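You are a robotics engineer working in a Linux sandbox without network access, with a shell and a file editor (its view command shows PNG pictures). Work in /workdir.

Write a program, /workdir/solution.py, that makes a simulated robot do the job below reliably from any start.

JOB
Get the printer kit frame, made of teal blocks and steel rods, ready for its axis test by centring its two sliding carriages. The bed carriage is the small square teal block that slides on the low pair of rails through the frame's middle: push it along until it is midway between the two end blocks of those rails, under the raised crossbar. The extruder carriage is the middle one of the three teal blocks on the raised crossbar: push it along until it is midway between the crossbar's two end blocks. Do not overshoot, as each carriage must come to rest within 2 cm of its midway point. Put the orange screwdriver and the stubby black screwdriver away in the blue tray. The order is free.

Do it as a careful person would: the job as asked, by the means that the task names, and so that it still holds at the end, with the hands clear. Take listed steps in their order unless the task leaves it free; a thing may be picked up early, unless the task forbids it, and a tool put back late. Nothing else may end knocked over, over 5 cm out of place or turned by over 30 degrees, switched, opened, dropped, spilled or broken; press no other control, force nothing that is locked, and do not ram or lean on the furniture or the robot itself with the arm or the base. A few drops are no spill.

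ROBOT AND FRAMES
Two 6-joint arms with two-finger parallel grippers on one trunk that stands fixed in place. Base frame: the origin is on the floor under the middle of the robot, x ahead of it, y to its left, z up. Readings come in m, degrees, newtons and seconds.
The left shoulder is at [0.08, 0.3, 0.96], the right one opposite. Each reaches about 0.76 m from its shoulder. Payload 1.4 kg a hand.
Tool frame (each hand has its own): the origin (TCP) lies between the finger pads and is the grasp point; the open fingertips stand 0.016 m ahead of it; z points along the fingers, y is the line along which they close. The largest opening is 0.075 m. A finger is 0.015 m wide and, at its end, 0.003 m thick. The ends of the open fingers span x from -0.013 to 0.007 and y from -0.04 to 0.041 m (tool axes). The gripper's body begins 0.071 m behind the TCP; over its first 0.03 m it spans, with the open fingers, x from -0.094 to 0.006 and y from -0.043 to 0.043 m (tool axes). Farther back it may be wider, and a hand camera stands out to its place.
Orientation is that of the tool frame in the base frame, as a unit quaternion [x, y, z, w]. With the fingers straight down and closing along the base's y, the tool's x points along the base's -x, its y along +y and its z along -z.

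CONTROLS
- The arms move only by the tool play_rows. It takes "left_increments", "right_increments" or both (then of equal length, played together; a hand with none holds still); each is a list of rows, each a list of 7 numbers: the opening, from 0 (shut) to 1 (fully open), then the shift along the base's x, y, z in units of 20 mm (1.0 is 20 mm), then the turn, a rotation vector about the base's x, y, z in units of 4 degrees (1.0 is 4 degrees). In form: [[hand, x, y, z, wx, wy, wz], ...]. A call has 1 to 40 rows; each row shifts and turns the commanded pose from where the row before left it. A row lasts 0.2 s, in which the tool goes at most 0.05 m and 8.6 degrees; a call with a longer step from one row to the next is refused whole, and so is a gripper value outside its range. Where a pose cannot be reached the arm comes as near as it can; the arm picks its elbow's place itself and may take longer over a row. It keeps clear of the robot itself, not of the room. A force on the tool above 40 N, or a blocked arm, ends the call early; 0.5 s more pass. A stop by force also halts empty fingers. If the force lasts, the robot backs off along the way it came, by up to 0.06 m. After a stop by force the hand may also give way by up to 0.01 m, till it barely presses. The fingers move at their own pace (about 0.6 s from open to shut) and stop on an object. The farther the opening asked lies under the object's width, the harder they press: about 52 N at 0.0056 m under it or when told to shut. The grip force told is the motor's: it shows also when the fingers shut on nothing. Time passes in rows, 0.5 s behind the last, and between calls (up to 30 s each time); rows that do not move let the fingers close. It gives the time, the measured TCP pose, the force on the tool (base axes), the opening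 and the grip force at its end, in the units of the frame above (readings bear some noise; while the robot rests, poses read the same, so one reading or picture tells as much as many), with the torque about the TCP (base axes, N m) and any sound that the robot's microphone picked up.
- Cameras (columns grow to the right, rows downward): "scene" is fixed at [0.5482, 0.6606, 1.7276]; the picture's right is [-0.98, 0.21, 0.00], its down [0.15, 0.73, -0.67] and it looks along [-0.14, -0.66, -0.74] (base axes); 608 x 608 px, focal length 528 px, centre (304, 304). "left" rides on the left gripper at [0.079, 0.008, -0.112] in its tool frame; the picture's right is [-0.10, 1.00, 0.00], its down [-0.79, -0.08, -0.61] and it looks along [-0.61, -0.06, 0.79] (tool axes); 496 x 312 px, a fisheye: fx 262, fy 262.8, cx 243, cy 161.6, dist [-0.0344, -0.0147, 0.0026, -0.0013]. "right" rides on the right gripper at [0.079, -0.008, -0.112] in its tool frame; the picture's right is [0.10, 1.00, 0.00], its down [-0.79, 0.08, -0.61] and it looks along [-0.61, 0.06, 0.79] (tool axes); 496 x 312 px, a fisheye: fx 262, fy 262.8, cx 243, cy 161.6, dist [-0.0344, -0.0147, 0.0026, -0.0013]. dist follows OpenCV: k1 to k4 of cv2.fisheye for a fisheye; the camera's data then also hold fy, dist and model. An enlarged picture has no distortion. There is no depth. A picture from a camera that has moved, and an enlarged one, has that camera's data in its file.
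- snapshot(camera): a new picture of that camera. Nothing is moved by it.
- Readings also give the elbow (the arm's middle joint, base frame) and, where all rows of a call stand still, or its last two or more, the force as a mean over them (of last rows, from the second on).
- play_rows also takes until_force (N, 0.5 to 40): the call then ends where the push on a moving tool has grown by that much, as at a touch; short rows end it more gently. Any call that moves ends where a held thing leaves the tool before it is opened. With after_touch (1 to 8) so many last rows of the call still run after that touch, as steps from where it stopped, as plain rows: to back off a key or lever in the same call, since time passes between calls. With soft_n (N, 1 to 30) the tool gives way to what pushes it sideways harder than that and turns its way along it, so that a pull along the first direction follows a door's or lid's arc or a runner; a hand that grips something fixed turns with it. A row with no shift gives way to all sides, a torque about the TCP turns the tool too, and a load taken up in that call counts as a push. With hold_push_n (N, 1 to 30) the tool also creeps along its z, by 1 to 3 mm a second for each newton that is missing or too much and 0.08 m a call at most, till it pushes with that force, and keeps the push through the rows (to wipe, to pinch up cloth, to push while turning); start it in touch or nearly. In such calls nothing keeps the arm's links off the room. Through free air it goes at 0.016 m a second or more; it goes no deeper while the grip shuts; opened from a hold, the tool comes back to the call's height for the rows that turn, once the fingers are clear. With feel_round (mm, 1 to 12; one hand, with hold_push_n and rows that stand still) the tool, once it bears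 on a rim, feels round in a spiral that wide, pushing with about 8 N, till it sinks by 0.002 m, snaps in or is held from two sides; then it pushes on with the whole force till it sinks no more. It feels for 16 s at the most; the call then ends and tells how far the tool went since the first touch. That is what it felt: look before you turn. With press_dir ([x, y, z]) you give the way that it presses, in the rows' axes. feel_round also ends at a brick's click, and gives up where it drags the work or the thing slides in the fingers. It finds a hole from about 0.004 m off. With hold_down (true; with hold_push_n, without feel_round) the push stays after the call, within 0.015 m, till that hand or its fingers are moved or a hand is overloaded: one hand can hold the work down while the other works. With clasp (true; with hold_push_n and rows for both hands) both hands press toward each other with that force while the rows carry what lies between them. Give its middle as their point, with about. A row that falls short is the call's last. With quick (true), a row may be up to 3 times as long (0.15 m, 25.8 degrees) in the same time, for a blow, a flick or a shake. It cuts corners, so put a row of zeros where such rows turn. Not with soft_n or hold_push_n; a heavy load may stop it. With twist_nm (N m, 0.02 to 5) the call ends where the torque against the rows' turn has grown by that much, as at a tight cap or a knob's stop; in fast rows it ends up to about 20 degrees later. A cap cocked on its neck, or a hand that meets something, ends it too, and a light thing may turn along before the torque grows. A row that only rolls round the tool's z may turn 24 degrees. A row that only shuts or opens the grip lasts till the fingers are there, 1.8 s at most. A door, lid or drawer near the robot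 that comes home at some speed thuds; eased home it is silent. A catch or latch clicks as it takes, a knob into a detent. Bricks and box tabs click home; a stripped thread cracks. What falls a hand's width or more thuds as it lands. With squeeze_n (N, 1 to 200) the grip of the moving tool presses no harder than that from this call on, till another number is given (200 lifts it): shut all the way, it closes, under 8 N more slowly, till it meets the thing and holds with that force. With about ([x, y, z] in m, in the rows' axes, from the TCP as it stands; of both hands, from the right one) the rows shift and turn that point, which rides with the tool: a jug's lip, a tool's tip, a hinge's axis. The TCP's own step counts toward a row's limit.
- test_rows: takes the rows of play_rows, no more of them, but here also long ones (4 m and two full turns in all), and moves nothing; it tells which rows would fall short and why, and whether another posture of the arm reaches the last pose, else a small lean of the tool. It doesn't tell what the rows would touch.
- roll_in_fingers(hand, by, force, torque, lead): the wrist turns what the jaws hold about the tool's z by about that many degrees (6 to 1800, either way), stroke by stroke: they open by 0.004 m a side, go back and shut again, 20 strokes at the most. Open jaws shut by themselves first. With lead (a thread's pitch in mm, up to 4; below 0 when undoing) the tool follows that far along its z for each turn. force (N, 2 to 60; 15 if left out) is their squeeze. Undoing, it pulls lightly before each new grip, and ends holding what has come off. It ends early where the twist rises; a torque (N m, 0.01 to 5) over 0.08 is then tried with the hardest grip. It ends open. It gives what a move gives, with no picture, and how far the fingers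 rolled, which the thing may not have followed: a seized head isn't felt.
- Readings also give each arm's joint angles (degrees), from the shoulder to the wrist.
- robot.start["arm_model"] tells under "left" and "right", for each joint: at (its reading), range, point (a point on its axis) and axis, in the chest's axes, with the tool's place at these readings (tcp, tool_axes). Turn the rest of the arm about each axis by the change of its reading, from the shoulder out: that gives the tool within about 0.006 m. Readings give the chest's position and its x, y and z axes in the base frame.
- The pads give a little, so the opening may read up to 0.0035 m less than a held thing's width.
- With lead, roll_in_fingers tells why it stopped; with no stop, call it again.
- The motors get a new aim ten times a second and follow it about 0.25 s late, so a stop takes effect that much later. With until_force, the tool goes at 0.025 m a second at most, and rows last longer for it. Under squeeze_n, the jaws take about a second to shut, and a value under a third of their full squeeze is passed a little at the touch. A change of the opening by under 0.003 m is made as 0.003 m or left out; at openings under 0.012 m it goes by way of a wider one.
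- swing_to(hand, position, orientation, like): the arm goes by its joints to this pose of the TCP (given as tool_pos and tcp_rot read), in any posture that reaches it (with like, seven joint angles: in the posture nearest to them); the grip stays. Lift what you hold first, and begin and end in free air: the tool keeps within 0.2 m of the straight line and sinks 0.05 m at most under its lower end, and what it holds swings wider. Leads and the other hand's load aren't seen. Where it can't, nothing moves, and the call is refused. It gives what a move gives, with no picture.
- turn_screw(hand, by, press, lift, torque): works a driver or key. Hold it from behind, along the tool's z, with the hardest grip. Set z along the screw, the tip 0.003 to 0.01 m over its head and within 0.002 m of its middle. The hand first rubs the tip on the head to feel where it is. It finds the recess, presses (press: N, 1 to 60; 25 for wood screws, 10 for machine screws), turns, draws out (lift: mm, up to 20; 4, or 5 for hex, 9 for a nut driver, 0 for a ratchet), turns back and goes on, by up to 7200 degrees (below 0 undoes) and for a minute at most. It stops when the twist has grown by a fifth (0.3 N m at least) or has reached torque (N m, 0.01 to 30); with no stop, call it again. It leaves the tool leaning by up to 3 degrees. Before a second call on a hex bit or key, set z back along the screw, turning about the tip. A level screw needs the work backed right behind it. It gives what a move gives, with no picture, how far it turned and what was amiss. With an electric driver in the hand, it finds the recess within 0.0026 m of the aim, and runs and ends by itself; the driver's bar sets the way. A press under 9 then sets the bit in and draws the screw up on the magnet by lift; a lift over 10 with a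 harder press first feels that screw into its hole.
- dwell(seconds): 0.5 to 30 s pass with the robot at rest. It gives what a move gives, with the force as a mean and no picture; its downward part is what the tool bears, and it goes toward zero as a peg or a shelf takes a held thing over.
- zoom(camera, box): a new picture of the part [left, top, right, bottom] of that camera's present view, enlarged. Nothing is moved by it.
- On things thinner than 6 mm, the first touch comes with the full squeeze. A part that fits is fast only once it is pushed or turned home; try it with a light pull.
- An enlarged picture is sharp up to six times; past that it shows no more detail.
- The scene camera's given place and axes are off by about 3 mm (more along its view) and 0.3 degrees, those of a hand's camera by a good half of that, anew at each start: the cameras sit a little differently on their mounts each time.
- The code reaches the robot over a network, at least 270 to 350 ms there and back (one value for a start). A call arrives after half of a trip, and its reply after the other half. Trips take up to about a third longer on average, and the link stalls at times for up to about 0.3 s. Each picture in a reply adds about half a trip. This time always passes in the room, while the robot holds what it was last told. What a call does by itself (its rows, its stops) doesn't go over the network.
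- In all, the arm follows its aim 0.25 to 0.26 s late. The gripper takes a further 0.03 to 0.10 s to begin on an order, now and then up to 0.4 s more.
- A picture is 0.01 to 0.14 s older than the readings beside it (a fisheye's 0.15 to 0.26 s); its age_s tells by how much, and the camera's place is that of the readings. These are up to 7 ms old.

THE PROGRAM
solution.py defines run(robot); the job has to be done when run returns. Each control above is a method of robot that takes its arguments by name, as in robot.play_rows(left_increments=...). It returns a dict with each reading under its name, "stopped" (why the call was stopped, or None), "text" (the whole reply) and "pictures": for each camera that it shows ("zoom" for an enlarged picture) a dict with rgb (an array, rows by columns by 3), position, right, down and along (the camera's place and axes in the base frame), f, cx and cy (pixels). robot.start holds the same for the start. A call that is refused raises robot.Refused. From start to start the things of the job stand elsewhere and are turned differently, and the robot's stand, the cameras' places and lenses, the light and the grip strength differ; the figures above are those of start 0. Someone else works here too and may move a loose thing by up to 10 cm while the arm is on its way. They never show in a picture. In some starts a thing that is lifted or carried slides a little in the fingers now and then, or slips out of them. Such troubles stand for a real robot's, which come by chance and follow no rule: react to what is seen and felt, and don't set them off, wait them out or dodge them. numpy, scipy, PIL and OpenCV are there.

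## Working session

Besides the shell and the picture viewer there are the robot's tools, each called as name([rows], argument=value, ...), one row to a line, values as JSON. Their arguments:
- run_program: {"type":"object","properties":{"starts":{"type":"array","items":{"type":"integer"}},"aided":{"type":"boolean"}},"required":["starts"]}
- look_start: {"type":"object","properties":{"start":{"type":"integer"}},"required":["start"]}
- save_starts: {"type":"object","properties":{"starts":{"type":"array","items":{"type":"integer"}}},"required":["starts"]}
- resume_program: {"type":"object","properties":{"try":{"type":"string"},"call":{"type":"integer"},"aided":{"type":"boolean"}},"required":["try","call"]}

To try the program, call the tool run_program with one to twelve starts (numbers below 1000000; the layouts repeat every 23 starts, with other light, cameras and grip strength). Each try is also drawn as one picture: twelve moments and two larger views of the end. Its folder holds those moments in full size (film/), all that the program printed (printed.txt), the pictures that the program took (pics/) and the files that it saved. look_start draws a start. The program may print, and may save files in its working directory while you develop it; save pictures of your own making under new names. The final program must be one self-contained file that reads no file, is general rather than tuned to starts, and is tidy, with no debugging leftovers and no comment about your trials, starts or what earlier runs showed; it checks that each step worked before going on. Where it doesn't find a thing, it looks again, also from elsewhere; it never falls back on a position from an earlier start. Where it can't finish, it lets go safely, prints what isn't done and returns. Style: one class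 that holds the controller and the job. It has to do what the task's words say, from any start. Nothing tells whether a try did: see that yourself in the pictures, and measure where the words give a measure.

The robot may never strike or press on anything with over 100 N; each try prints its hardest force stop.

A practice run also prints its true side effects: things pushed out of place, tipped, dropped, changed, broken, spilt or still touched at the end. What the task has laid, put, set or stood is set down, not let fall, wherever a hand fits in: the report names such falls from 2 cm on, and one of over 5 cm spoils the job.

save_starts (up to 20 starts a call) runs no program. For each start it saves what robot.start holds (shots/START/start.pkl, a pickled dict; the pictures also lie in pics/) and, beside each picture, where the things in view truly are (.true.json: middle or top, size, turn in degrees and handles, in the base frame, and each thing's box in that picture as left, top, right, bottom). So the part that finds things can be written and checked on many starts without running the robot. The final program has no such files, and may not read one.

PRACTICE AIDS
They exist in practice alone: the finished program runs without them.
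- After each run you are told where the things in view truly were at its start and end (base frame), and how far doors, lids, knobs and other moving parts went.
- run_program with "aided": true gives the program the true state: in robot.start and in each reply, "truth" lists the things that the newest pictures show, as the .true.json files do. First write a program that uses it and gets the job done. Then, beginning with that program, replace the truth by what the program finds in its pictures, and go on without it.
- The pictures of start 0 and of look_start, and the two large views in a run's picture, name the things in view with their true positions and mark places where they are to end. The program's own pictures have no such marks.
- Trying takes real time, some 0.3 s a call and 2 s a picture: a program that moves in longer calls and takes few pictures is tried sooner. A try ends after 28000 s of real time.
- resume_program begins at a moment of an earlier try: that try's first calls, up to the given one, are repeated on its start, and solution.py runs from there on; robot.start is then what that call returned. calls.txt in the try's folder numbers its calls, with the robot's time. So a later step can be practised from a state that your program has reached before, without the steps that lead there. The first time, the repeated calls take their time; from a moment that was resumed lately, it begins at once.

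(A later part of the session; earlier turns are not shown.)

```bash
cd /workdir && ls && wc -l src/* && cat src/00_head.py src/10_geometry.py src/20_arm.py
```

```text
B.npy
big16.pkl
big17.pkl
big22.pkl
build.sh
core.py
dev_log.py
dev_probe.py
dev_trace.py
fit.pkl
fitmodel.py
kin.py
pics
refit.py
replay.py
runs
short.sh
shots
show.py
solution.py
src
start0
t_frame.py
t_push.py
t_things.py
tools_common.py
vis.py
  102 src/00_head.py
   77 src/10_geometry.py
   94 src/20_arm.py
  164 src/30_motion.py
  292 src/40_vision.py
  122 src/50_things.py
   72 src/55_search.py
  101 src/60_push.py
  185 src/70_tools.py
   17 src/80_job.py
    4 src/99_tail.py
 1230 total
"""Centre the two carriages of the printer kit frame and put two screwdrivers in the blue tray.

The kit's parts are known by shape only; where they stand is fitted to the camera pictures.
Lengths are in metres and angles in radians unless a name says otherwise.
"""
import itertools

import cv2
import numpy as np
from scipy import ndimage
from scipy.spatial.transform import Rotation, Slerp

TABLE = 0.74
CLUTTER = TABLE + 0.04      # small things lie about up to this height
UP = np.array([0.0, 0.0, 1.0])
SIDES = ("left", "right")

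# A box is (middle x, y, z, half size x, y, z, turn about z).  The frame's own x runs along the
# crossbar and its y points to the side with the motors.  Carriages are listed at their midway points.
BLOCKS = np.array([
    [0.0069, -0.0202, 0.8175, 0.0366, 0.0366, 0.0196, 0.052],   # bed carriage
    [0.0109, -0.0135, 1.0240, 0.0363, 0.0215, 0.0370, 0.0],     # extruder carriage
    [-0.0037, 0.1860, 0.8166, 0.0383, 0.0391, 0.0196, 0.052],   # ends of the bed rails
    [0.0175, -0.2265, 0.8166, 0.0383, 0.0391, 0.0196, 0.052],
    [-0.1850, -0.0135, 1.0235, 0.0425, 0.0212, 0.0351, 0.0],    # ends of the crossbar
    [0.2068, -0.0135, 1.0235, 0.0425, 0.0212, 0.0351, 0.0],
    [-0.2026, -0.0355, 1.2080, 0.0175, 0.0377, 0.0389, 0.0],    # tops of the uprights
    [0.2361, -0.0335, 1.2080, 0.0175, 0.0377, 0.0389, 0.0],
    [-0.2009, -0.0330, 0.8130, 0.0171, 0.0393, 0.0377, 0.0],    # bottoms of the uprights
    [0.2380, -0.0330, 0.8130, 0.0171, 0.0393, 0.0377, 0.0],
    [-0.2067, 0.1649, 0.7770, 0.0180, 0.0379, 0.0400, 0.0],     # feet
    [0.2375, 0.1526, 0.7770, 0.0180, 0.0379, 0.0400, 0.03],
    [-0.1830, -0.2590, 0.7770, 0.0180, 0.0379, 0.0400, 0.0],
    [0.2590, -0.2530, 0.7770, 0.0180, 0.0379, 0.0400, 0.03],
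])
FITTINGS = np.array([
    [0.0125, 0.0345, 1.0230, 0.0280, 0.0275, 0.0290, 0.0],      # extruder motor
    [0.0109, -0.0135, 1.0700, 0.0050, 0.0050, 0.0100, 0.0],     # extruder screw
    [-0.1900, 0.0320, 1.0245, 0.0280, 0.0245, 0.0280, 0.0],     # crossbar motor
    [-0.0040, 0.1950, 0.7780, 0.0280, 0.0280, 0.0200, 0.052],   # bed motor
    [-0.1730, -0.0330, 0.8100, 0.0120, 0.0220, 0.0220, 0.0],    # motors of the uprights
    [0.1980, -0.0330, 0.8100, 0.0230, 0.0220, 0.0220, 0.0],
    [-0.2010, -0.0335, 1.0300, 0.0070, 0.0270, 0.2300, 0.0],    # uprights
    [0.2370, -0.0335, 1.0300, 0.0070, 0.0270, 0.2300, 0.0],
    [-0.2010, -0.0540, 1.0235, 0.0120, 0.0150, 0.0300, 0.0],    # their sleeves
    [0.2370, -0.0540, 1.0235, 0.0120, 0.0150, 0.0300, 0.0],
    [0.0170, -0.0110, 1.2380, 0.2200, 0.0060, 0.0060, 0.0],     # top rod
    [0.0110, -0.0135, 1.0235, 0.1600, 0.0060, 0.0260, 0.0],     # crossbar
    [0.0069, -0.0202, 0.8190, 0.0260, 0.1700, 0.0060, 0.052],   # bed rails
    [-0.0060, 0.2330, 0.8160, 0.0150, 0.0100, 0.0050, 0.052],   # belt screws
    [0.0100, 0.1725, 0.8060, 0.2860, 0.0045, 0.0045, -0.011],   # cross rods
    [0.0380, -0.2400, 0.8060, 0.2400, 0.0060, 0.0045, 0.0],
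    [-0.1950, -0.0450, 0.7920, 0.0060, 0.1800, 0.0060, 0.056],  # side rods
    [0.2460, -0.0450, 0.7920, 0.0060, 0.1800, 0.0060, 0.056],
    [-0.1900, 0.0350, 0.9100, 0.0100, 0.0150, 0.0900, 0.0],     # hanging motor lead
])
# rides: the boxes that slide with it.  part and size: the middle (from the block's) and half size of what is
# pushed.  touch: the point of the shut fingers that is aimed at the height and depth of aim on that part.
CARRIAGES = {
    "bed carriage": dict(
        index=0, ends=[2, 3], rides=[0], axis=np.array([-0.052, 0.9986, 0.0]), travel=0.125,
        part=np.zeros(3), size=np.array([0.0366, 0.0366, 0.0196]), aim=np.array([0.0, 0.0, 0.0095]),
        touch=np.array([-0.003, 0.0, 0.016]), dips=range(35, 71, 7), with_tips=True),
    "extruder carriage": dict(
        index=1, ends=[4, 5], rides=[len(BLOCKS), 1, len(BLOCKS) + 1], axis=np.array([1.0, 0.0, 0.0]), travel=0.11,
        part=np.array([0.002, 0.048, -0.001]), size=np.array([0.0275, 0.0275, 0.008]), aim=np.array([0.0, 0.0275, 0.0]),
        touch=np.array([0.007, 0.0, -0.012]), dips=range(-8, 25, 8), with_tips=False),
}
ROUNDING = 0.004

# profile: (distance from the butt, radius); hold: where the handle is gripped; parts: the colour up to each distance.
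SCREWDRIVERS = {
    "stubby black screwdriver": dict(
        profile=np.array([(0.0, 0.0105), (0.006, 0.0122), (0.016, 0.013), (0.028, 0.0118), (0.039, 0.009),
                          (0.046, 0.0095), (0.054, 0.004), (0.055, 0.0022), (0.072, 0.0022)]),
        hold=0.019, colour="dark", handle=0.054),
    "orange screwdriver": dict(
        profile=np.array([(0.0, 0.005), (0.005, 0.0075), (0.018, 0.008), (0.036, 0.0072), (0.050, 0.0055),
                          (0.057, 0.0058), (0.065, 0.003), (0.066, 0.002), (0.112, 0.002)]),
        hold=0.028, colour="orange", handle=0.052),
}
PATCH, PATCH_CELL = (280, 180), 0.0005
TRAY = np.array([0.065, 0.060, 0.014])    # half size
TRAY_WALL = 0.003
TRAY_NAME = "blue tray"

# The robot's own stand: the plate that bears the arms, its column and the mast.
STAND = np.array([
    [0.04, 0.0, 0.82, 0.122, 0.433, 0.032, 0.0],
    [0.0, 0.0, 0.40, 0.08, 0.08, 0.41, 0.0],
    [0.0, 0.0, 1.25, 0.04, 0.04, 0.38, 0.0],
])
FINGERTIP_BALLS = 12
FINGER_BALLS = 24
UPPER_ARM_BALLS = 7
JOINT_WEIGHTS = np.array([1.3, 1.3, 1.1, 0.7, 0.5, 0.35])    # roughly how far each joint sweeps the hand
HOVER = 0.06                # how far above a grasp the hand stops to look
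PARKED = np.radians([90, 7, 104, 69, 0, 0])     # the left arm's joints, swung out of the way
HAND_EYE = np.array([0.079, 0.0, -0.112])       # a hand camera's place in the tool's axes
HAND_GAZE = np.array([-0.35, 0.0, 0.937])       # the middle of what it sees past the fingers
CENTRED = 0.01              # a carriage this near its midway point is left alone
SURE, LIKELY = 0.68, 0.45   # how well a shape must fit: to be believed anywhere, or where it is expected


class Unfinished(Exception):
    """A step of the job could not be done."""


class PrinterKitJob:
    """The controller for both arms, the picture fitting and the job itself."""

    def __init__(self, robot):
        self.robot = robot
        self.state = dict(robot.start)
        self.random = np.random.default_rng(0)
        self.arms = {side: self.arm_geometry(side) for side in SIDES}
        self.grip = {side: 1.0 for side in SIDES}
        self.load = {side: np.zeros((0, 4)) for side in SIDES}    # balls that cover what each hand holds
        self.shift = {side: np.zeros(3) for side in SIDES}    # true TCP less the one that is read
        self.twist = {side: np.eye(3) for side in SIDES}      # true tool axes from those that are read
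        self.frame = None                                     # x, y and turn of the printer frame
        self.slid = np.zeros(2)                               # each carriage's way from its midway point
        self.scene_error = np.zeros(6)                        # the scene camera's turn and shift
        self.last_seen = {}                                   # poses of the screwdrivers and the tray

    # ---------------------------------------------------------------- geometry

    @staticmethod
    def turn(axis, angle):
        """Rotation matrices about one axis, for one angle or many."""
        return Rotation.from_rotvec(np.multiply.outer(angle, axis)).as_matrix()

    @staticmethod
    def unit(vectors):
        return vectors / np.maximum(np.linalg.norm(vectors, axis=-1, keepdims=True), 1e-9)

    @staticmethod
    def spin(points, angle):
        """Points turned about the z axis."""
        x, y, z = np.moveaxis(np.asarray(points, float), -1, 0)
        c, s = np.cos(angle), np.sin(angle)
        return np.stack(np.broadcast_arrays(c * x - s * y, s * x + c * y, z), -1)

    def placed(self, points, pose):
        """Points of a thing that stands at pose (x, y, turn)."""
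        return self.spin(points, pose[2]) + [pose[0], pose[1], 0.0]

    def frame_boxes(self, frame=None, slid=None):
        """The frame's blocks, then its fittings, in the base's axes."""
        frame = self.frame if frame is None else frame
        slid = self.slid if slid is None else slid
        boxes = np.vstack([BLOCKS, FITTINGS])
        for carriage in CARRIAGES.values():
            boxes[carriage["rides"], :3] += slid[carriage["index"]] * carriage["axis"]
        boxes[:, :3] = self.placed(boxes[:, :3], frame)
        boxes[:, 6] += frame[2]
        return boxes

    @staticmethod
    def box_distance(points, boxes):
        """Signed distance from each point to the nearest box."""
        x, y, z = np.moveaxis(points, -1, 0)
        nearest = np.full(x.shape, np.inf)
        for cx, cy, cz, hx, hy, hz, angle in boxes:
            c, s = np.cos(angle), np.sin(angle)
            dx, dy = x - cx, y - cy
            a, b, h = np.abs(c * dx + s * dy) - hx, np.abs(c * dy - s * dx) - hy, np.abs(z - cz) - hz
            outside = np.sqrt(np.maximum(a, 0) ** 2 + np.maximum(b, 0) ** 2 + np.maximum(h, 0) ** 2)
            nearest = np.minimum(nearest, outside + np.minimum(np.maximum(np.maximum(a, b), h), 0))
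        return nearest

    def ray_entry(self, eye, points, boxes):
        """Where the ray to each point enters each box, as a part of its length (inf for a miss)."""
        start = self.spin(eye - boxes[:, :3], -boxes[:, 6])
        way = self.spin((points - eye)[:, None], -boxes[:, 6])
        way[np.abs(way) < 1e-9] = 1e-9
        low, high = (-boxes[:, 3:6] - start) / way, (boxes[:, 3:6] - start) / way
        enter, leave = np.minimum(low, high).max(-1), np.maximum(low, high).min(-1)
        return np.where((enter < leave) & (leave > 0), enter, np.inf)

    # ---------------------------------------------------------------- the arms' shape and reach

    def arm_geometry(self, side):
        """Link lengths and joint limits of one arm, with both arms' angles counted the same way."""
        model = self.robot.start["arm_model"][side]
        base, shoulder, _, elbow, wrist, tilt, roll = np.array(model["point"])
        axes = np.array(model["tool_axes"]).T
        centre = roll + axes[:, 2] * ((tilt - roll) @ axes[:, 2])
        sense = np.sign(model["axis"][0][2])
        signs, zero = np.array([sense, 1, 1, 1, sense, sense]), np.array([0, 0, 0, 0, 90.0, 0])
        limits = np.delete(model["range"], 2, axis=0) - zero[:, None]
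        forearm = wrist - elbow
        return dict(
            base=np.array([base[0], base[1], shoulder[2]]) + self.robot.start["chest position"],
            lead=np.linalg.norm((shoulder - base)[:2]), upper=np.linalg.norm(elbow - shoulder),
            fore=np.linalg.norm(forearm), link=np.linalg.norm(centre - wrist),
            crank=np.radians(model["at"][1] + model["at"][3]) - np.arctan2(np.hypot(*forearm[:2]), forearm[2]),
            tcp=axes.T @ (model["tcp"] - centre), signs=signs, zero=zero,
            limits=np.sort(np.radians(limits * signs[:, None]), axis=1))

    def joints(self, side):
        arm = self.arms[side]
        return np.radians((np.delete(self.state[side + "_joint angles"], 2) - arm["zero"]) * arm["signs"])

    def skeleton(self, side, q):
        """Shoulder, elbow, wrist and wrist centre, the wrist's axes and the tool's pose for rows of joints."""
        arm = self.arms[side]
        x_axis, y_axis = np.eye(3)[:2]
        heading = self.turn(UP, q[:, 0])
        out = heading[:, :, 0]

        def link(length, pitch):
            return length * (np.sin(pitch)[:, None] * out + np.cos(pitch)[:, None] * UP)

        pitch = q[:, 1:4].sum(1)
        shoulder = arm["base"] + arm["lead"] * out
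        elbow = shoulder + link(arm["upper"], q[:, 1])
        wrist = elbow + link(arm["fore"], q[:, 1] + q[:, 2] - arm["crank"])
        centre = wrist + link(arm["link"], pitch)
        wrist_axes = heading @ self.turn(y_axis, pitch)
        axes = wrist_axes @ self.turn(x_axis, q[:, 4]) @ self.turn(UP, q[:, 5])
        return dict(shoulder=shoulder, elbow=elbow, wrist=wrist, centre=centre, wrist_axes=wrist_axes,
                    fore_axes=heading @ self.turn(y_axis, q[:, 1] + q[:, 2]),
                    tcp=centre + axes @ arm["tcp"], axes=axes)

    def solve(self, side, tcp, axes):
        """Joints for tool poses, and how far each set keeps from limits and full stretch (below 0: out of reach)."""
        arm = self.arms[side]
        tcp, axes = np.reshape(tcp, (-1, 3)), np.reshape(axes, (-1, 3, 3))
        centre = tcp - axes @ arm["tcp"] - arm["base"]
        heading = np.arctan2(centre[:, 1], centre[:, 0])
        local = self.turn(UP, -heading) @ axes
        pitch = np.arctan2(local[:, 0, 2], local[:, 2, 2]) % (2 * np.pi)
        tilt = -np.arcsin(np.clip(local[:, 1, 2], -1, 1))
        roll = np.arctan2(local[:, 1, 0], local[:, 1, 1])
        radius = np.hypot(centre[:, 0], centre[:, 1])
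        out = radius - arm["lead"] - arm["link"] * np.sin(pitch)
        up = centre[:, 2] - arm["link"] * np.cos(pitch)
        cosine = (out ** 2 + up ** 2 - arm["upper"] ** 2 - arm["fore"] ** 2) / (2 * arm["upper"] * arm["fore"])
        bend = np.arccos(np.clip(cosine, -1, 1))
        lift = np.arctan2(out, up) - np.arctan2(arm["fore"] * np.sin(bend), arm["upper"] + arm["fore"] * np.cos(bend))
        q = np.stack([heading, lift, bend + arm["crank"], pitch - lift - bend - arm["crank"], tilt, roll], 1)
        slack = np.minimum(q - arm["limits"][:, 0], arm["limits"][:, 1] - q).min(1)
        return q, np.minimum.reduce([slack, bend - 0.25, 4 * (radius - 0.08), 1.3 - np.abs(tilt)])

    @staticmethod
    def hand_balls(grip):
        """Balls (x, y, z, radius) that cover the hand in the tool's axes, the fingers' lower halves first."""
        half = 0.0375 * grip
        low = [(-0.007, 0.0015, 0.011, 0.005), (0.002, 0.0015, 0.011, 0.005), (-0.013, 0.003, -0.002, 0.007),
               (0.0, 0.003, -0.002, 0.007), (-0.020, 0.005, -0.018, 0.009), (-0.002, 0.005, -0.018, 0.009)]
        high = [(-0.030, 0.007, -0.036, 0.011), (-0.004, 0.008, -0.036, 0.011), (-0.055, 0.009, -0.055, 0.013),
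                (-0.030, 0.011, -0.058, 0.014), (-0.006, 0.011, -0.058, 0.014), (-0.084, 0.008, -0.068, 0.012)]
        balls = [(x, sign * (half + y), z, r) for x, y, z, r in low + high for sign in (-1, 1)]
        balls += [(x, y, -0.086, 0.018) for x in (-0.078, -0.055, -0.032, -0.010) for y in (-0.028, 0.0, 0.028)]
        balls += [(-0.044, 0.0, z, 0.031) for z in (-0.115, -0.14, -0.165, -0.19)]
        balls += [(x, 0.0, -0.135 + 0.1 * x, 0.012) for x in (0.0, 0.02, 0.04, 0.06)]
        return np.array(balls + [(-0.085, 0.0, -0.108, 0.016), (0.089, 0.0, -0.123, 0.022)])

    def arm_balls(self, side, q, grip):
        """Middles and radii of balls that cover the hand, what it holds and the arm; the upper arm's come last."""
        part = self.skeleton(side, q)
        hand = np.vstack([self.hand_balls(grip), self.load[side]])
        middles = [part["tcp"][:, None] + hand[:, :3] @ part["axes"].transpose(0, 2, 1)]
        back = part["fore_axes"][:, :, 0]
        links = [(part["centre"] - 0.072 * part["wrist_axes"][:, :, 0], 0.038),
                 ((part["centre"] + part["wrist"]) / 2 - 0.04 * part["wrist_axes"][:, :, 0], 0.03),
                 (part["wrist"], 0.042)]
        knee = part["elbow"] - 0.06 * back + 0.04 * part["fore_axes"][:, :, 2]
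        links += [(part["wrist"] + t * (knee - part["wrist"]), 0.036) for t in np.linspace(0.17, 1, 6)]
        links += [(part["elbow"] + t * (part["shoulder"] - part["elbow"]), 0.042) for t in np.linspace(0, 1.2, 7)]
        middles.append(np.stack([middle for middle, _ in links], 1))
        return np.concatenate(middles, 1), np.r_[hand[:, 3], [radius for _, radius in links]], len(hand)
```

```bash
cd /workdir && cat src/30_motion.py src/40_vision.py
```

```text
    # ---------------------------------------------------------------- keeping clear

    def clearance(self, side, q, grip=None, floor=CLUTTER, boxes=None, skip=0):
        """The least gap between the arm and everything known, for each row of joints.

        The first skip balls of the hand may touch the work.
        """
        grip = self.grip[side] if grip is None else grip
        boxes = self.frame_boxes() if boxes is None else boxes
        balls, radii, hand = self.arm_balls(side, np.reshape(q, (-1, 6)), grip)
        room = self.box_distance(balls + self.shift[side], boxes) - radii
        room = np.minimum(room, balls[..., 2] + self.shift[side][2] - radii - floor)
        free = balls[:, :-UPPER_ARM_BALLS]
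        stand = self.box_distance(free, STAND) - radii[:-UPPER_ARM_BALLS]
        other = self.other(side)
        others, other_radii, _ = self.arm_balls(other, self.joints(other)[None], self.grip[other])
        stout = other_radii > 0.015
        gaps = [room[:, skip:].min(1), stand.min(1)]
        for middle, radius in zip(others[0, stout], other_radii[stout]):
            gaps.append((np.linalg.norm(balls - middle, axis=2) - radii).min(1) - radius - 0.02)
        for index in range(-UPPER_ARM_BALLS + 1, 0):
            own = np.linalg.norm(balls[:, :hand] - balls[:, index, None], axis=2) - radii[:hand]
            gaps.append(own.min(1) - radii[index] + 0.01)
        return np.minimum.reduce(gaps)

    @staticmethod
    def other(side):
        return SIDES[1 - SIDES.index(side)]

    def reach(self, side, tcp, axes):
        """Joints and their slack for true tool poses."""
        return self.solve(side, tcp - self.shift[side], axes)

    @staticmethod
    def between(start, end, step=0.035):
        """Rows of joints from just after start to end."""
        count = int(np.linalg.norm((end - start) * JOINT_WEIGHTS) / step) + 1
        return start + np.linspace(0, 1, count + 1)[1:, None] * (end - start)

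    def route(self, side, goal, margin=0.035):
        """Joint waypoints to goal that keep a margin, or what room there is near the two ends; None if none."""
        start = self.joints(side)
        ends = np.array([start, goal])
        room = self.clearance(side, ends) - 0.002

        def free(first, last):
            path = self.between(first, last)
            away = np.linalg.norm((path[:, None] - ends) * JOINT_WEIGHTS, axis=2)
            need = np.minimum((room + 0.04 * np.maximum(away - 0.05, 0)).min(1), margin)
            return bool((self.clearance(side, path) >= need).all())

        path = [start, goal] if free(start, goal) else self.search_route(side, ends, free)
        if path is None:
            return None
        for _ in range(40 * (len(path) > 2)):
            first, last = np.sort(self.random.choice(len(path) - 1, 2, replace=False))
            cut = [path[i] + self.random.random() * (path[i + 1] - path[i]) for i in (first, last)]
            if free(*cut):
                path = path[:first + 1] + cut + path[last + 1:]
        return path

    def search_route(self, side, ends, free):
        """Grow a tree of free moves from each end until they meet, the hand staying near and above both ends."""
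        tcps = self.skeleton(side, ends)["tcp"]
        limits = self.arms[side]["limits"]
        low, high = limits[:, 0] + 0.1, limits[:, 1] - 0.1
        low[[0, 1]], high[0] = (ends[:, 0].min() - 0.3, -1.0), ends[:, 0].max() + 0.3
        samples = self.random.uniform(low, high, (20000, 6))
        part = self.skeleton(side, samples)
        near = ((part["tcp"] > tcps.min(0) - [0.2, 0.15, 0.0]) & (part["tcp"] < tcps.max(0) + [0.1, 0.15, 0.3])).all(1)
        near &= self.solve(side, part["tcp"], part["axes"])[1] > 0.05
        samples = samples[near][:1500]
        samples = samples[self.clearance(side, samples) > 0.02]
        trees = [[[ends[0]]], [[ends[1]]]]

        def nearest(tree, q):
            return min(tree, key=lambda branch: np.linalg.norm((branch[-1] - q) * JOINT_WEIGHTS))

        for count, sample in enumerate(samples):
            own, other = trees[count % 2], trees[1 - count % 2]
            branch = nearest(own, sample)
            step = sample - branch[-1]
            new = branch[-1] + step * min(1, 0.4 / np.linalg.norm(step * JOINT_WEIGHTS))
            if free(branch[-1], new):
                own.append(branch + [new])
                across = nearest(other, new)
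                if free(new, across[-1]):
                    path = own[-1] + across[::-1]
                    return path[::-1] if count % 2 else path
        return None

    # ---------------------------------------------------------------- moving

    def read_pose(self, side):
        return (np.array(self.state[side + "_tool_pos"]),
                Rotation.from_quat(self.state[side + "_tcp_rot"]).as_matrix())

    def pose(self, side):
        """Where the tool truly is, as far as the last look tells."""
        tcp, axes = self.read_pose(side)
        return tcp + self.shift[side], axes @ self.twist[side]

    def play(self, side, rows, **options):
        """Play rows on one arm; returns why they ended early, or None."""
        for first in range(0, len(rows), 40):
            chunk = np.asarray(rows[first:first + 40], float).tolist()
            self.state.update(self.robot.play_rows(**{side + "_increments": chunk}, **options))
            if self.state["stopped"]:
                return self.state["stopped"]
        return None

    def follow(self, side, tcps, axes, speed, **options):
        """Take the tool through poses as they are read, gathering and losing speed gently."""
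        tcp, now = self.read_pose(side)
        tcps, turns = np.vstack([tcp, tcps]), Rotation.from_matrix(np.concatenate([[now], axes]))
        angles = (turns[1:] * turns[:-1].inv()).magnitude()
        lengths = np.maximum(np.linalg.norm(np.diff(tcps, axis=0), axis=1), 0.25 * angles) + 1e-9
        marks = np.r_[0, np.cumsum(lengths)]
        count = int(marks[-1] / (0.2 * speed)) + 2
        pace = np.minimum(np.minimum(np.arange(count), np.arange(count)[::-1]) + 1, 2)
        stops = np.minimum(np.r_[0, np.cumsum(pace)] / pace.sum(), 1) * marks[-1]
        points = np.stack([np.interp(stops, marks, tcps[:, i]) for i in range(3)], 1)
        turned = Slerp(marks, turns)(stops)
        rows = np.c_[np.full(count, self.grip[side]), np.diff(points, axis=0) / 0.02,
                     (turned[1:] * turned[:-1].inv()).as_rotvec(degrees=True) / 4]
        return self.play(side, rows, **options)

    def glide(self, side, tcp, axes=None, speed=0.08, **options):
        """A straight move to a true pose; without axes the tool keeps its turn."""
        axes = self.read_pose(side)[1] if axes is None else axes @ self.twist[side].T
        return self.follow(side, [tcp - self.shift[side]], [axes], speed, **options)

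    def settle(self, side, tcp, axes, rounds=3):
        """Glide to a true pose and take up what the soft joints leave over."""
        for _ in range(rounds):
            stopped = self.glide(side, tcp, axes)
            if stopped:
                raise Unfinished(f"the {side} hand was stopped ({stopped})")
            if np.linalg.norm(self.pose(side)[0] - tcp) < 0.002:
                return

    def travel(self, side, goal, speed=0.14):
        """Go to a set of joints by a way that keeps clear of everything known."""
        for margin in (0.035, 0.022, 0.012):
            path = self.route(side, goal, margin)
            if path is not None:
                part = self.skeleton(side, np.vstack([self.between(*leg) for leg in zip(path, path[1:])]))
                stopped = self.follow(side, part["tcp"], part["axes"], speed)
                if stopped:
                    raise Unfinished(f"the {side} arm was stopped on its way ({stopped})")
                return
        raise Unfinished(f"the {side} arm has no clear way")

    def park(self, *sides):
        """Swing arms out beside the stand, clear of the work and of the scene camera's view."""
        for side in sides:
            goal = PARKED * [np.sign(self.arms[side]["base"][1]), 1, 1, 1, 1, 1]
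            if np.abs(self.joints(side) - goal).max() > 0.2:
                self.travel(side, goal)

    def set_grip(self, side, grip):
        self.grip[side] = grip
        self.play(side, [[grip, 0, 0, 0, 0, 0, 0]] * 2)

    # ---------------------------------------------------------------- cameras

    def camera(self, picture):
        """A picture's colours with its camera's place and lens."""
        return dict(self.colours(picture["rgb"]), rgb=picture["rgb"], eye=np.array(picture["position"], float),
                    axes=np.array([picture[name] for name in ("right", "down", "along")], float).T,
                    focal=np.array([picture["f"], picture.get("fy", picture["f"])]),
                    middle=np.array([picture["cx"], picture["cy"]]),
                    dist=picture["dist"] if picture.get("model") == "fisheye" else None)

    def view(self, name, picture):
        """A picture of the named camera, with how far off that camera may be and where the arms were."""
        view = self.camera(picture)
        middles, radii = [], []
        for side in SIDES:
            balls, sizes, _ = self.arm_balls(side, self.joints(side)[None], self.state[side + "_opening"] / 0.075)
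            own = side == name
            keep = np.linalg.norm(balls[0] - view["eye"], axis=1) > (0.05 if own else 0)
            middles.append(balls[0, keep] + (0 if own else self.shift[side]))
            radii.append(sizes[keep] + (0.002 if own else 0.008))
        view["arms"] = np.vstack(middles), np.concatenate(radii)
        if name == "scene":
            return self.nudged(dict(view, name=name, pivot=view["eye"], spread=np.repeat([0.004, 0.003], 3)), self.scene_error)
        tcp, axes = self.read_pose(name)
        view = dict(view, name=name, pivot=tcp, tool=axes, spread=np.repeat([0.03, 0.008], 3))
        return self.nudged(view, np.r_[axes @ Rotation.from_matrix(self.twist[name]).as_rotvec(), self.shift[name]])

    def snapshot(self, name):
        return self.view(name, self.robot.snapshot(camera=name)["pictures"][name])

    @staticmethod
    def project(view, points):
        """Pixel positions of points; those behind the camera land far outside the picture."""
        local = (points - view["eye"]) @ view["axes"]
        flat = local[..., :2] / np.maximum(local[..., 2:], 1e-4)
        if view["dist"] is not None:
            radius = np.maximum(np.linalg.norm(flat, axis=-1, keepdims=True), 1e-9)
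            angle = np.arctan(radius)
            bent = angle * np.polyval(np.r_[view["dist"][::-1], 1.0], angle ** 2)
            flat = flat * np.where(angle < 1.25, bent / radius, 1e3)
        return view["middle"] + view["focal"] * flat

    @staticmethod
    def sample(image, pixels, outside=np.nan):
        """A one-channel image's values at pixel positions."""
        return ndimage.map_coordinates(image, [pixels[..., 1] - 0.5, pixels[..., 0] - 0.5], order=1, cval=outside)

    def top_view(self, view, image, height, corner, shape, cell):
        """The image as it falls on a level plane: a grid from corner on, rows along x (nan where unseen)."""
        x, y = np.meshgrid(*[corner[i] + cell * np.arange(shape[i]) for i in (0, 1)], indexing="ij")
        return self.sample(image, self.project(view, np.stack([x, y, np.full(x.shape, height)], -1)))

    @staticmethod
    def nudged(view, change):
        """The view with its camera turned about its pivot by change[:3] and shifted by change[3:]."""
        rotation = Rotation.from_rotvec(change[:3]).as_matrix()

        def moved(points):
            return view["pivot"] + (points - view["pivot"]) @ rotation.T + change[3:]

        arms = view["arms"] if view["name"] == "scene" else (moved(view["arms"][0]), view["arms"][1])
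        return dict(view, axes=rotation @ view["axes"], eye=moved(view["eye"]), pivot=moved(view["pivot"]), arms=arms)

    @staticmethod
    def colours(rgb):
        """How surely each pixel is teal, blue or orange (0 to 1), judged against the picture's own greys."""
        level = np.log(cv2.GaussianBlur(rgb.astype(np.float32), (0, 0), 0.7) + 12)
        cool, deep = level[..., 1] - level[..., 0], level[..., 2] - level[..., 1]
        grey = (np.abs(cool + 0.02) < 0.12) & (np.abs(deep + 0.08) < 0.2) & (np.abs(level[..., 1] - 4.75) < 0.55)
        if grey.any():
            cool, deep = cool - np.median(cool[grey]), deep - np.median(deep[grey])

        def ramp(values, low, high):
            return np.clip((values - low) / (high - low), 0, 1)

        return dict(teal=ramp(cool, 0.06, 0.22) * ramp(deep - 0.4 * cool, 0.2, 0.12) * ramp(deep, -0.15, -0.05),
                    blue=ramp(cool, 0.08, 0.22) * ramp(deep - 0.3 * cool, 0.1, 0.2),
                    orange=ramp(deep, -0.2, -0.45) * ramp(cool, -0.02, -0.1) * ramp(deep - 0.9 * cool, 0.0, -0.15),
                    dark=-level.max(-1))

    # ---------------------------------------------------------------- fitting outlines

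    def box_outline(self, boxes, eye):
        """Points on the outlines of rounded boxes: each one's box, its place in that box and the outward normal."""
        owners, places, normals = [], [], []
        for index, box in enumerate(boxes):
            seen_from, core = self.spin(eye - box[:3], -box[6]), box[3:6] - ROUNDING
            for along, first, second in itertools.product(range(3), (-1, 1), (-1, 1)):
                across = [(along + 1) % 3, (along + 2) % 3]
                corner = core[across] * (first, second)
                sight = seen_from[across] - corner
                outward = self.unit(np.array([-sight[1], sight[0]]))
                outward *= 1 if outward[0] * first > 0 else -1
                if outward[1] * second < 0:
                    continue
                for step in np.linspace(-1, 1, int(core[along] / 0.004) + 1):
                    place, normal = np.zeros(3), np.zeros(3)
                    place[along] = step * (core[along] - 0.004)
                    place[across], normal[across] = corner + ROUNDING * outward, outward
                    owners.append(index)
                    places.append(place)
                    normals.append(normal)
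        return np.array(owners), np.array(places), np.array(normals)

    def on_boxes(self, boxes, owners, places):
        return boxes[owners, :3] + self.spin(places, boxes[owners, 6])

    def find_edges(self, image, pixels, outward, reach):
        """Where the image falls from 1 to 0 along each outward line (pixels per metre), and whether it does."""
        blur = max(0.002, 1.5 / np.median(np.linalg.norm(outward, axis=1)))
        steps = np.arange(-int(4 * reach / blur) - 4, int(4 * reach / blur) + 5) * blur / 4
        profile = self.sample(image, pixels[:, None] + outward[:, None] * steps[:, None])
        fall = np.nan_to_num(ndimage.correlate1d(profile, np.r_[np.ones(4), 0, -np.ones(4)] / 4, axis=1))[:, 4:-4]
        steps = steps[4:-4]
        best = (np.minimum(fall, 0.6) + 0.5 * fall - 0.5 * (steps / reach) ** 2).argmax(1)
        found = (fall[np.arange(len(best)), best] > 0.45) & (best > 0) & (best < len(steps) - 1)
        return pixels + outward * steps[best, None], found

    def fit_outline(self, image, outline, spread, reaches, start=None):
        """Fit unknowns with the given spreads so that an outline meets the edges of the image.

        outline(unknowns) picks the points in sight and returns a function that gives their pixels
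        for any unknowns, pushed outward by a given length.  The result holds the unknowns, their
        remaining spreads, the number of points that met an edge and the number that should have.
        """
        unknowns = np.zeros(len(spread)) if start is None else np.array(start, float)
        left, met, due = np.array(spread, float), 0, 0
        for reach in reaches:
            draw = outline(unknowns)
            pixels = draw(unknowns, 0.0)
            due = len(pixels)
            if due < 8:
                return unknowns, left, 0, due
            outward = (draw(unknowns, 0.001) - pixels) * 1000
            edges, found = self.find_edges(image, pixels, outward, reach)
            across = outward / (outward ** 2).sum(1, keepdims=True)
            slopes = np.stack([((draw(unknowns + step, 0.0) - pixels) * across).sum(1) / 1e-4
                               for step in np.eye(len(spread)) * 1e-4], 1)
            gaps, change = ((edges - pixels) * across).sum(1), np.zeros(len(spread))
            noise = max(0.0015, reach / 4)
            for _ in range(6):
                weights = found / (1 + ((gaps - slopes @ change) / noise) ** 2) ** 2 / (2 * noise) ** 2
                normal = slopes.T @ (slopes * weights[:, None]) + np.diag(1 / np.square(spread))
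                change = np.linalg.solve(normal, slopes.T @ (weights * gaps) - unknowns / np.square(spread))
            unknowns = unknowns + change
            left = np.sqrt(np.diag(np.linalg.inv(normal)))
            met = int((found & (np.abs(gaps - slopes @ change) < 0.002)).sum())
        return unknowns, left, met, due

    def in_sight(self, view, points, boxes):
        """Which points lie in the picture with neither one of the boxes nor an arm in front of them."""
        pixels = self.project(view, points)
        seen = ((pixels > 4) & (pixels < np.array(view["rgb"].shape[1::-1]) - 4)).all(1)
        seen &= self.ray_entry(view["eye"], points, boxes).min(1) > 0.98
        sight = points - view["eye"]
        for middle, radius in zip(*view["arms"]):
            part = np.clip(sight @ (middle - view["eye"]) / (sight ** 2).sum(1), 0, 1)
            seen &= np.linalg.norm(view["eye"] + part[:, None] * sight - middle, axis=1) > radius
        return seen

    def fit_boxes(self, view, colour, arrange, drawn, spread, reaches, start=None):
        """Fit boxes of one colour to a view, along with the camera's turn and shift (the last six unknowns).

        arrange(unknowns) gives all boxes: the first drawn ones have the colour, the others only hide things.
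        """
        def outline(unknowns):
            moved, boxes = self.nudged(view, unknowns[-6:]), arrange(unknowns)
            owners, places, normals = self.box_outline(boxes[:drawn], moved["eye"])
            points = self.on_boxes(boxes, owners, places + 0.003 * normals)
            keep = self.in_sight(moved, points, boxes)
            keep &= np.isinf(self.ray_entry(moved["eye"], points, boxes[:drawn])).all(1)

            def draw(trial, push):
                on_edges = self.on_boxes(arrange(trial), owners[keep], (places + push * normals)[keep])
                return self.project(self.nudged(view, trial[-6:]), on_edges)
            return draw

        return self.fit_outline(view[colour], outline, np.r_[spread, view["spread"]], reaches, start)

    def fit_frame(self, view, frame, slid, spread, reaches, start=None):
        """Fit the teal blocks to a view.  The first unknowns: the frame's pose (3) and the carriages (2)."""
        return self.fit_boxes(view, "teal", lambda change: self.frame_boxes(frame + change[:3], slid + change[3:5]),
                              len(BLOCKS), spread, reaches, start)

    # ---------------------------------------------------------------- finding the frame

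    def frame_guesses(self, view):
        """Frame poses at which the fixed blocks fall on teal pixels, best first."""
        cell, corner, size, pad = 0.01, np.array([-0.2, -1.0]), (140, 200), 40
        teal = cv2.GaussianBlur(view["teal"], (0, 0), view["focal"][0] / 200)
        layers = [np.nan_to_num(self.top_view(view, teal - 0.25, block[2], corner - pad * cell,
                                              np.add(size, 2 * pad), cell)) for block in BLOCKS[2:]]
        angles = np.radians(np.arange(0, 360, 3))
        scores = np.zeros((len(angles),) + size)
        for score, angle in zip(scores, angles):
            for layer, (i, j, _) in zip(layers, np.round(self.spin(BLOCKS[2:, :3], angle) / cell).astype(int) + pad):
                score += layer[i:i + size[0], j:j + size[1]]
        peaks = np.argwhere((scores == ndimage.maximum_filter(scores, 7, mode="wrap")) & (scores > 0.6 * scores.max()))
        peaks = sorted(peaks, key=lambda peak: -scores[tuple(peak)])[:5]
        return [np.r_[corner + cell * peak[1:], angles[peak[0]]] for peak in peaks]

    def carriage_guesses(self, view, frame):
        """For each carriage, the place on its rails where its outline best parts teal from other colours."""
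        teal, guesses = view["teal"], np.zeros(2)
        for carriage in CARRIAGES.values():
            ways, scores = np.arange(-carriage["travel"], carriage["travel"], 0.004), []
            for way in ways:
                boxes = self.frame_boxes(frame, np.full(2, way))
                own = boxes[[carriage["index"]]]
                owners, places, normals = self.box_outline(own, view["eye"])
                inside, outside = (self.on_boxes(own, owners, places + push * normals) for push in (-0.005, 0.005))
                free = np.isinf(self.ray_entry(view["eye"], inside, boxes[2:len(BLOCKS)])).all(1)
                inside, outside = (self.sample(teal, self.project(view, points), 0) for points in (inside, outside))
                scores.append(((inside - outside) * free).mean())
            guesses[carriage["index"]] = ways[np.argmax(scores)]
        return guesses

    def locate_frame(self, view):
        """Search a view for the frame: its pose, its carriages, the camera's error and how many points agree."""
        spread = [0.03, 0.03, 0.1, 0.02, 0.02]
        best = None
        for guess in self.frame_guesses(view):
            slid = self.carriage_guesses(view, guess)
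            unknowns, left, met, due = self.fit_frame(view, guess, slid, spread, (0.025, 0.018, 0.012, 0.008, 0.005, 0.004))
            if best is None or met - 0.3 * due > best["score"]:
                best = dict(frame=guess + unknowns[:3], slid=slid + unknowns[3:5], error=unknowns[5:],
                            left=left, met=met, due=due, score=met - 0.3 * due)
        return best

    def rough_turn(self, view):
        """The turn of a hand camera about the TCP that best lays the blocks' outlines on the picture."""
        boxes = self.frame_boxes()
        owners, places, normals = self.box_outline(boxes[:len(BLOCKS)], view["eye"])
        inside, outside = (self.on_boxes(boxes, owners, places + push * normals) for push in (-0.008, 0.008))
        seen = self.in_sight(view, outside, boxes)
        turns = np.radians(list(itertools.product(range(-8, 9, 2), repeat=3)))
        rotations = Rotation.from_rotvec(turns).as_matrix()
        inside, outside = (self.sample(view["teal"], self.project(view, view["pivot"] + (points[seen] - view["pivot"]) @ rotations), 0)
                           for points in (inside, outside))
        return turns[((inside - outside).sum(1) - 100 * (turns ** 2).sum(1)).argmax()]

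    def register(self, view, slid, doubt):
        """Fit a view's camera and the carriages to the frame; the view as corrected, and the fit."""
        start = np.zeros(11)
        if view["name"] != "scene":
            start[5:8] = self.rough_turn(view)
        unknowns, left, met, due = self.fit_frame(view, self.frame, slid, np.r_[np.full(3, 1e-5), doubt, doubt],
                                                  (0.02, 0.014, 0.01, 0.006, 0.004, 0.003), start)
        fit = dict(slid=slid + unknowns[3:5], doubt=left[3:5], error=unknowns[5:], left=left[5:], met=met, due=due,
                   score=met - 0.3 * due, good=met >= max(25, 0.4 * due))
        return (self.nudged(view, fit["error"]) if fit["good"] else view), fit

    def correct_hand(self, side, error):
        """Take over the error that a fit has found in a hand camera's place."""
        axes = self.read_pose(side)[1]
        self.shift[side] = self.shift[side] + error[3:]
        self.twist[side] = axes.T @ Rotation.from_rotvec(error[:3]).as_matrix() @ axes @ self.twist[side]

    def sight_frame(self, side):
        """Look through a hand's camera and learn from the frame where that hand truly is."""
        view, fit = self.register(self.snapshot(side), self.slid, 0.004)
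        if fit["good"]:
            self.correct_hand(side, fit["error"])
        return view

    def gauge(self, view, carriage):
        """Measure a carriage's way from its midway point; returns whether the view shows it well enough."""
        index = carriage["index"]
        corrected, fit = self.register(view, self.slid, 0.012)
        guess = self.carriage_guesses(corrected, self.frame)[index]
        if abs(guess - fit["slid"][index]) > 0.006:
            rival = self.register(view, np.where(np.arange(2) == index, guess, self.slid), 0.012)[1]
            fit = rival if rival["score"] > fit["score"] + 2 else fit
        if not fit["good"] or fit["doubt"][index] > 0.004:
            return False
        if view["name"] != "scene":
            self.correct_hand(view["name"], fit["error"])
        self.slid[index] = fit["slid"][index]
        return True

    def zoom(self, points, margin=0.03):
        """An enlarged scene picture of the place where the points are; None if it lies out of view."""
        whole = self.camera(self.robot.start["pictures"]["scene"])
        size = min(whole["rgb"].shape[:2])
        pixels = self.project(whole, np.reshape(points, (-1, 3))).clip(0, size)
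        low, high = pixels.min(0), pixels.max(0)
        border = margin * whole["focal"][0] / np.linalg.norm(np.reshape(points, (-1, 3)).mean(0) - whole["eye"])
        width = int(np.clip((high - low).max() + 2 * border, size / 5, size))
        left, top = np.clip((low + high - width) / 2, 0, size - width).astype(int).tolist()
        reply = self.robot.zoom(camera="scene", box=[left, top, left + width, top + width])
        return self.view("scene", reply["pictures"]["zoom"])
```

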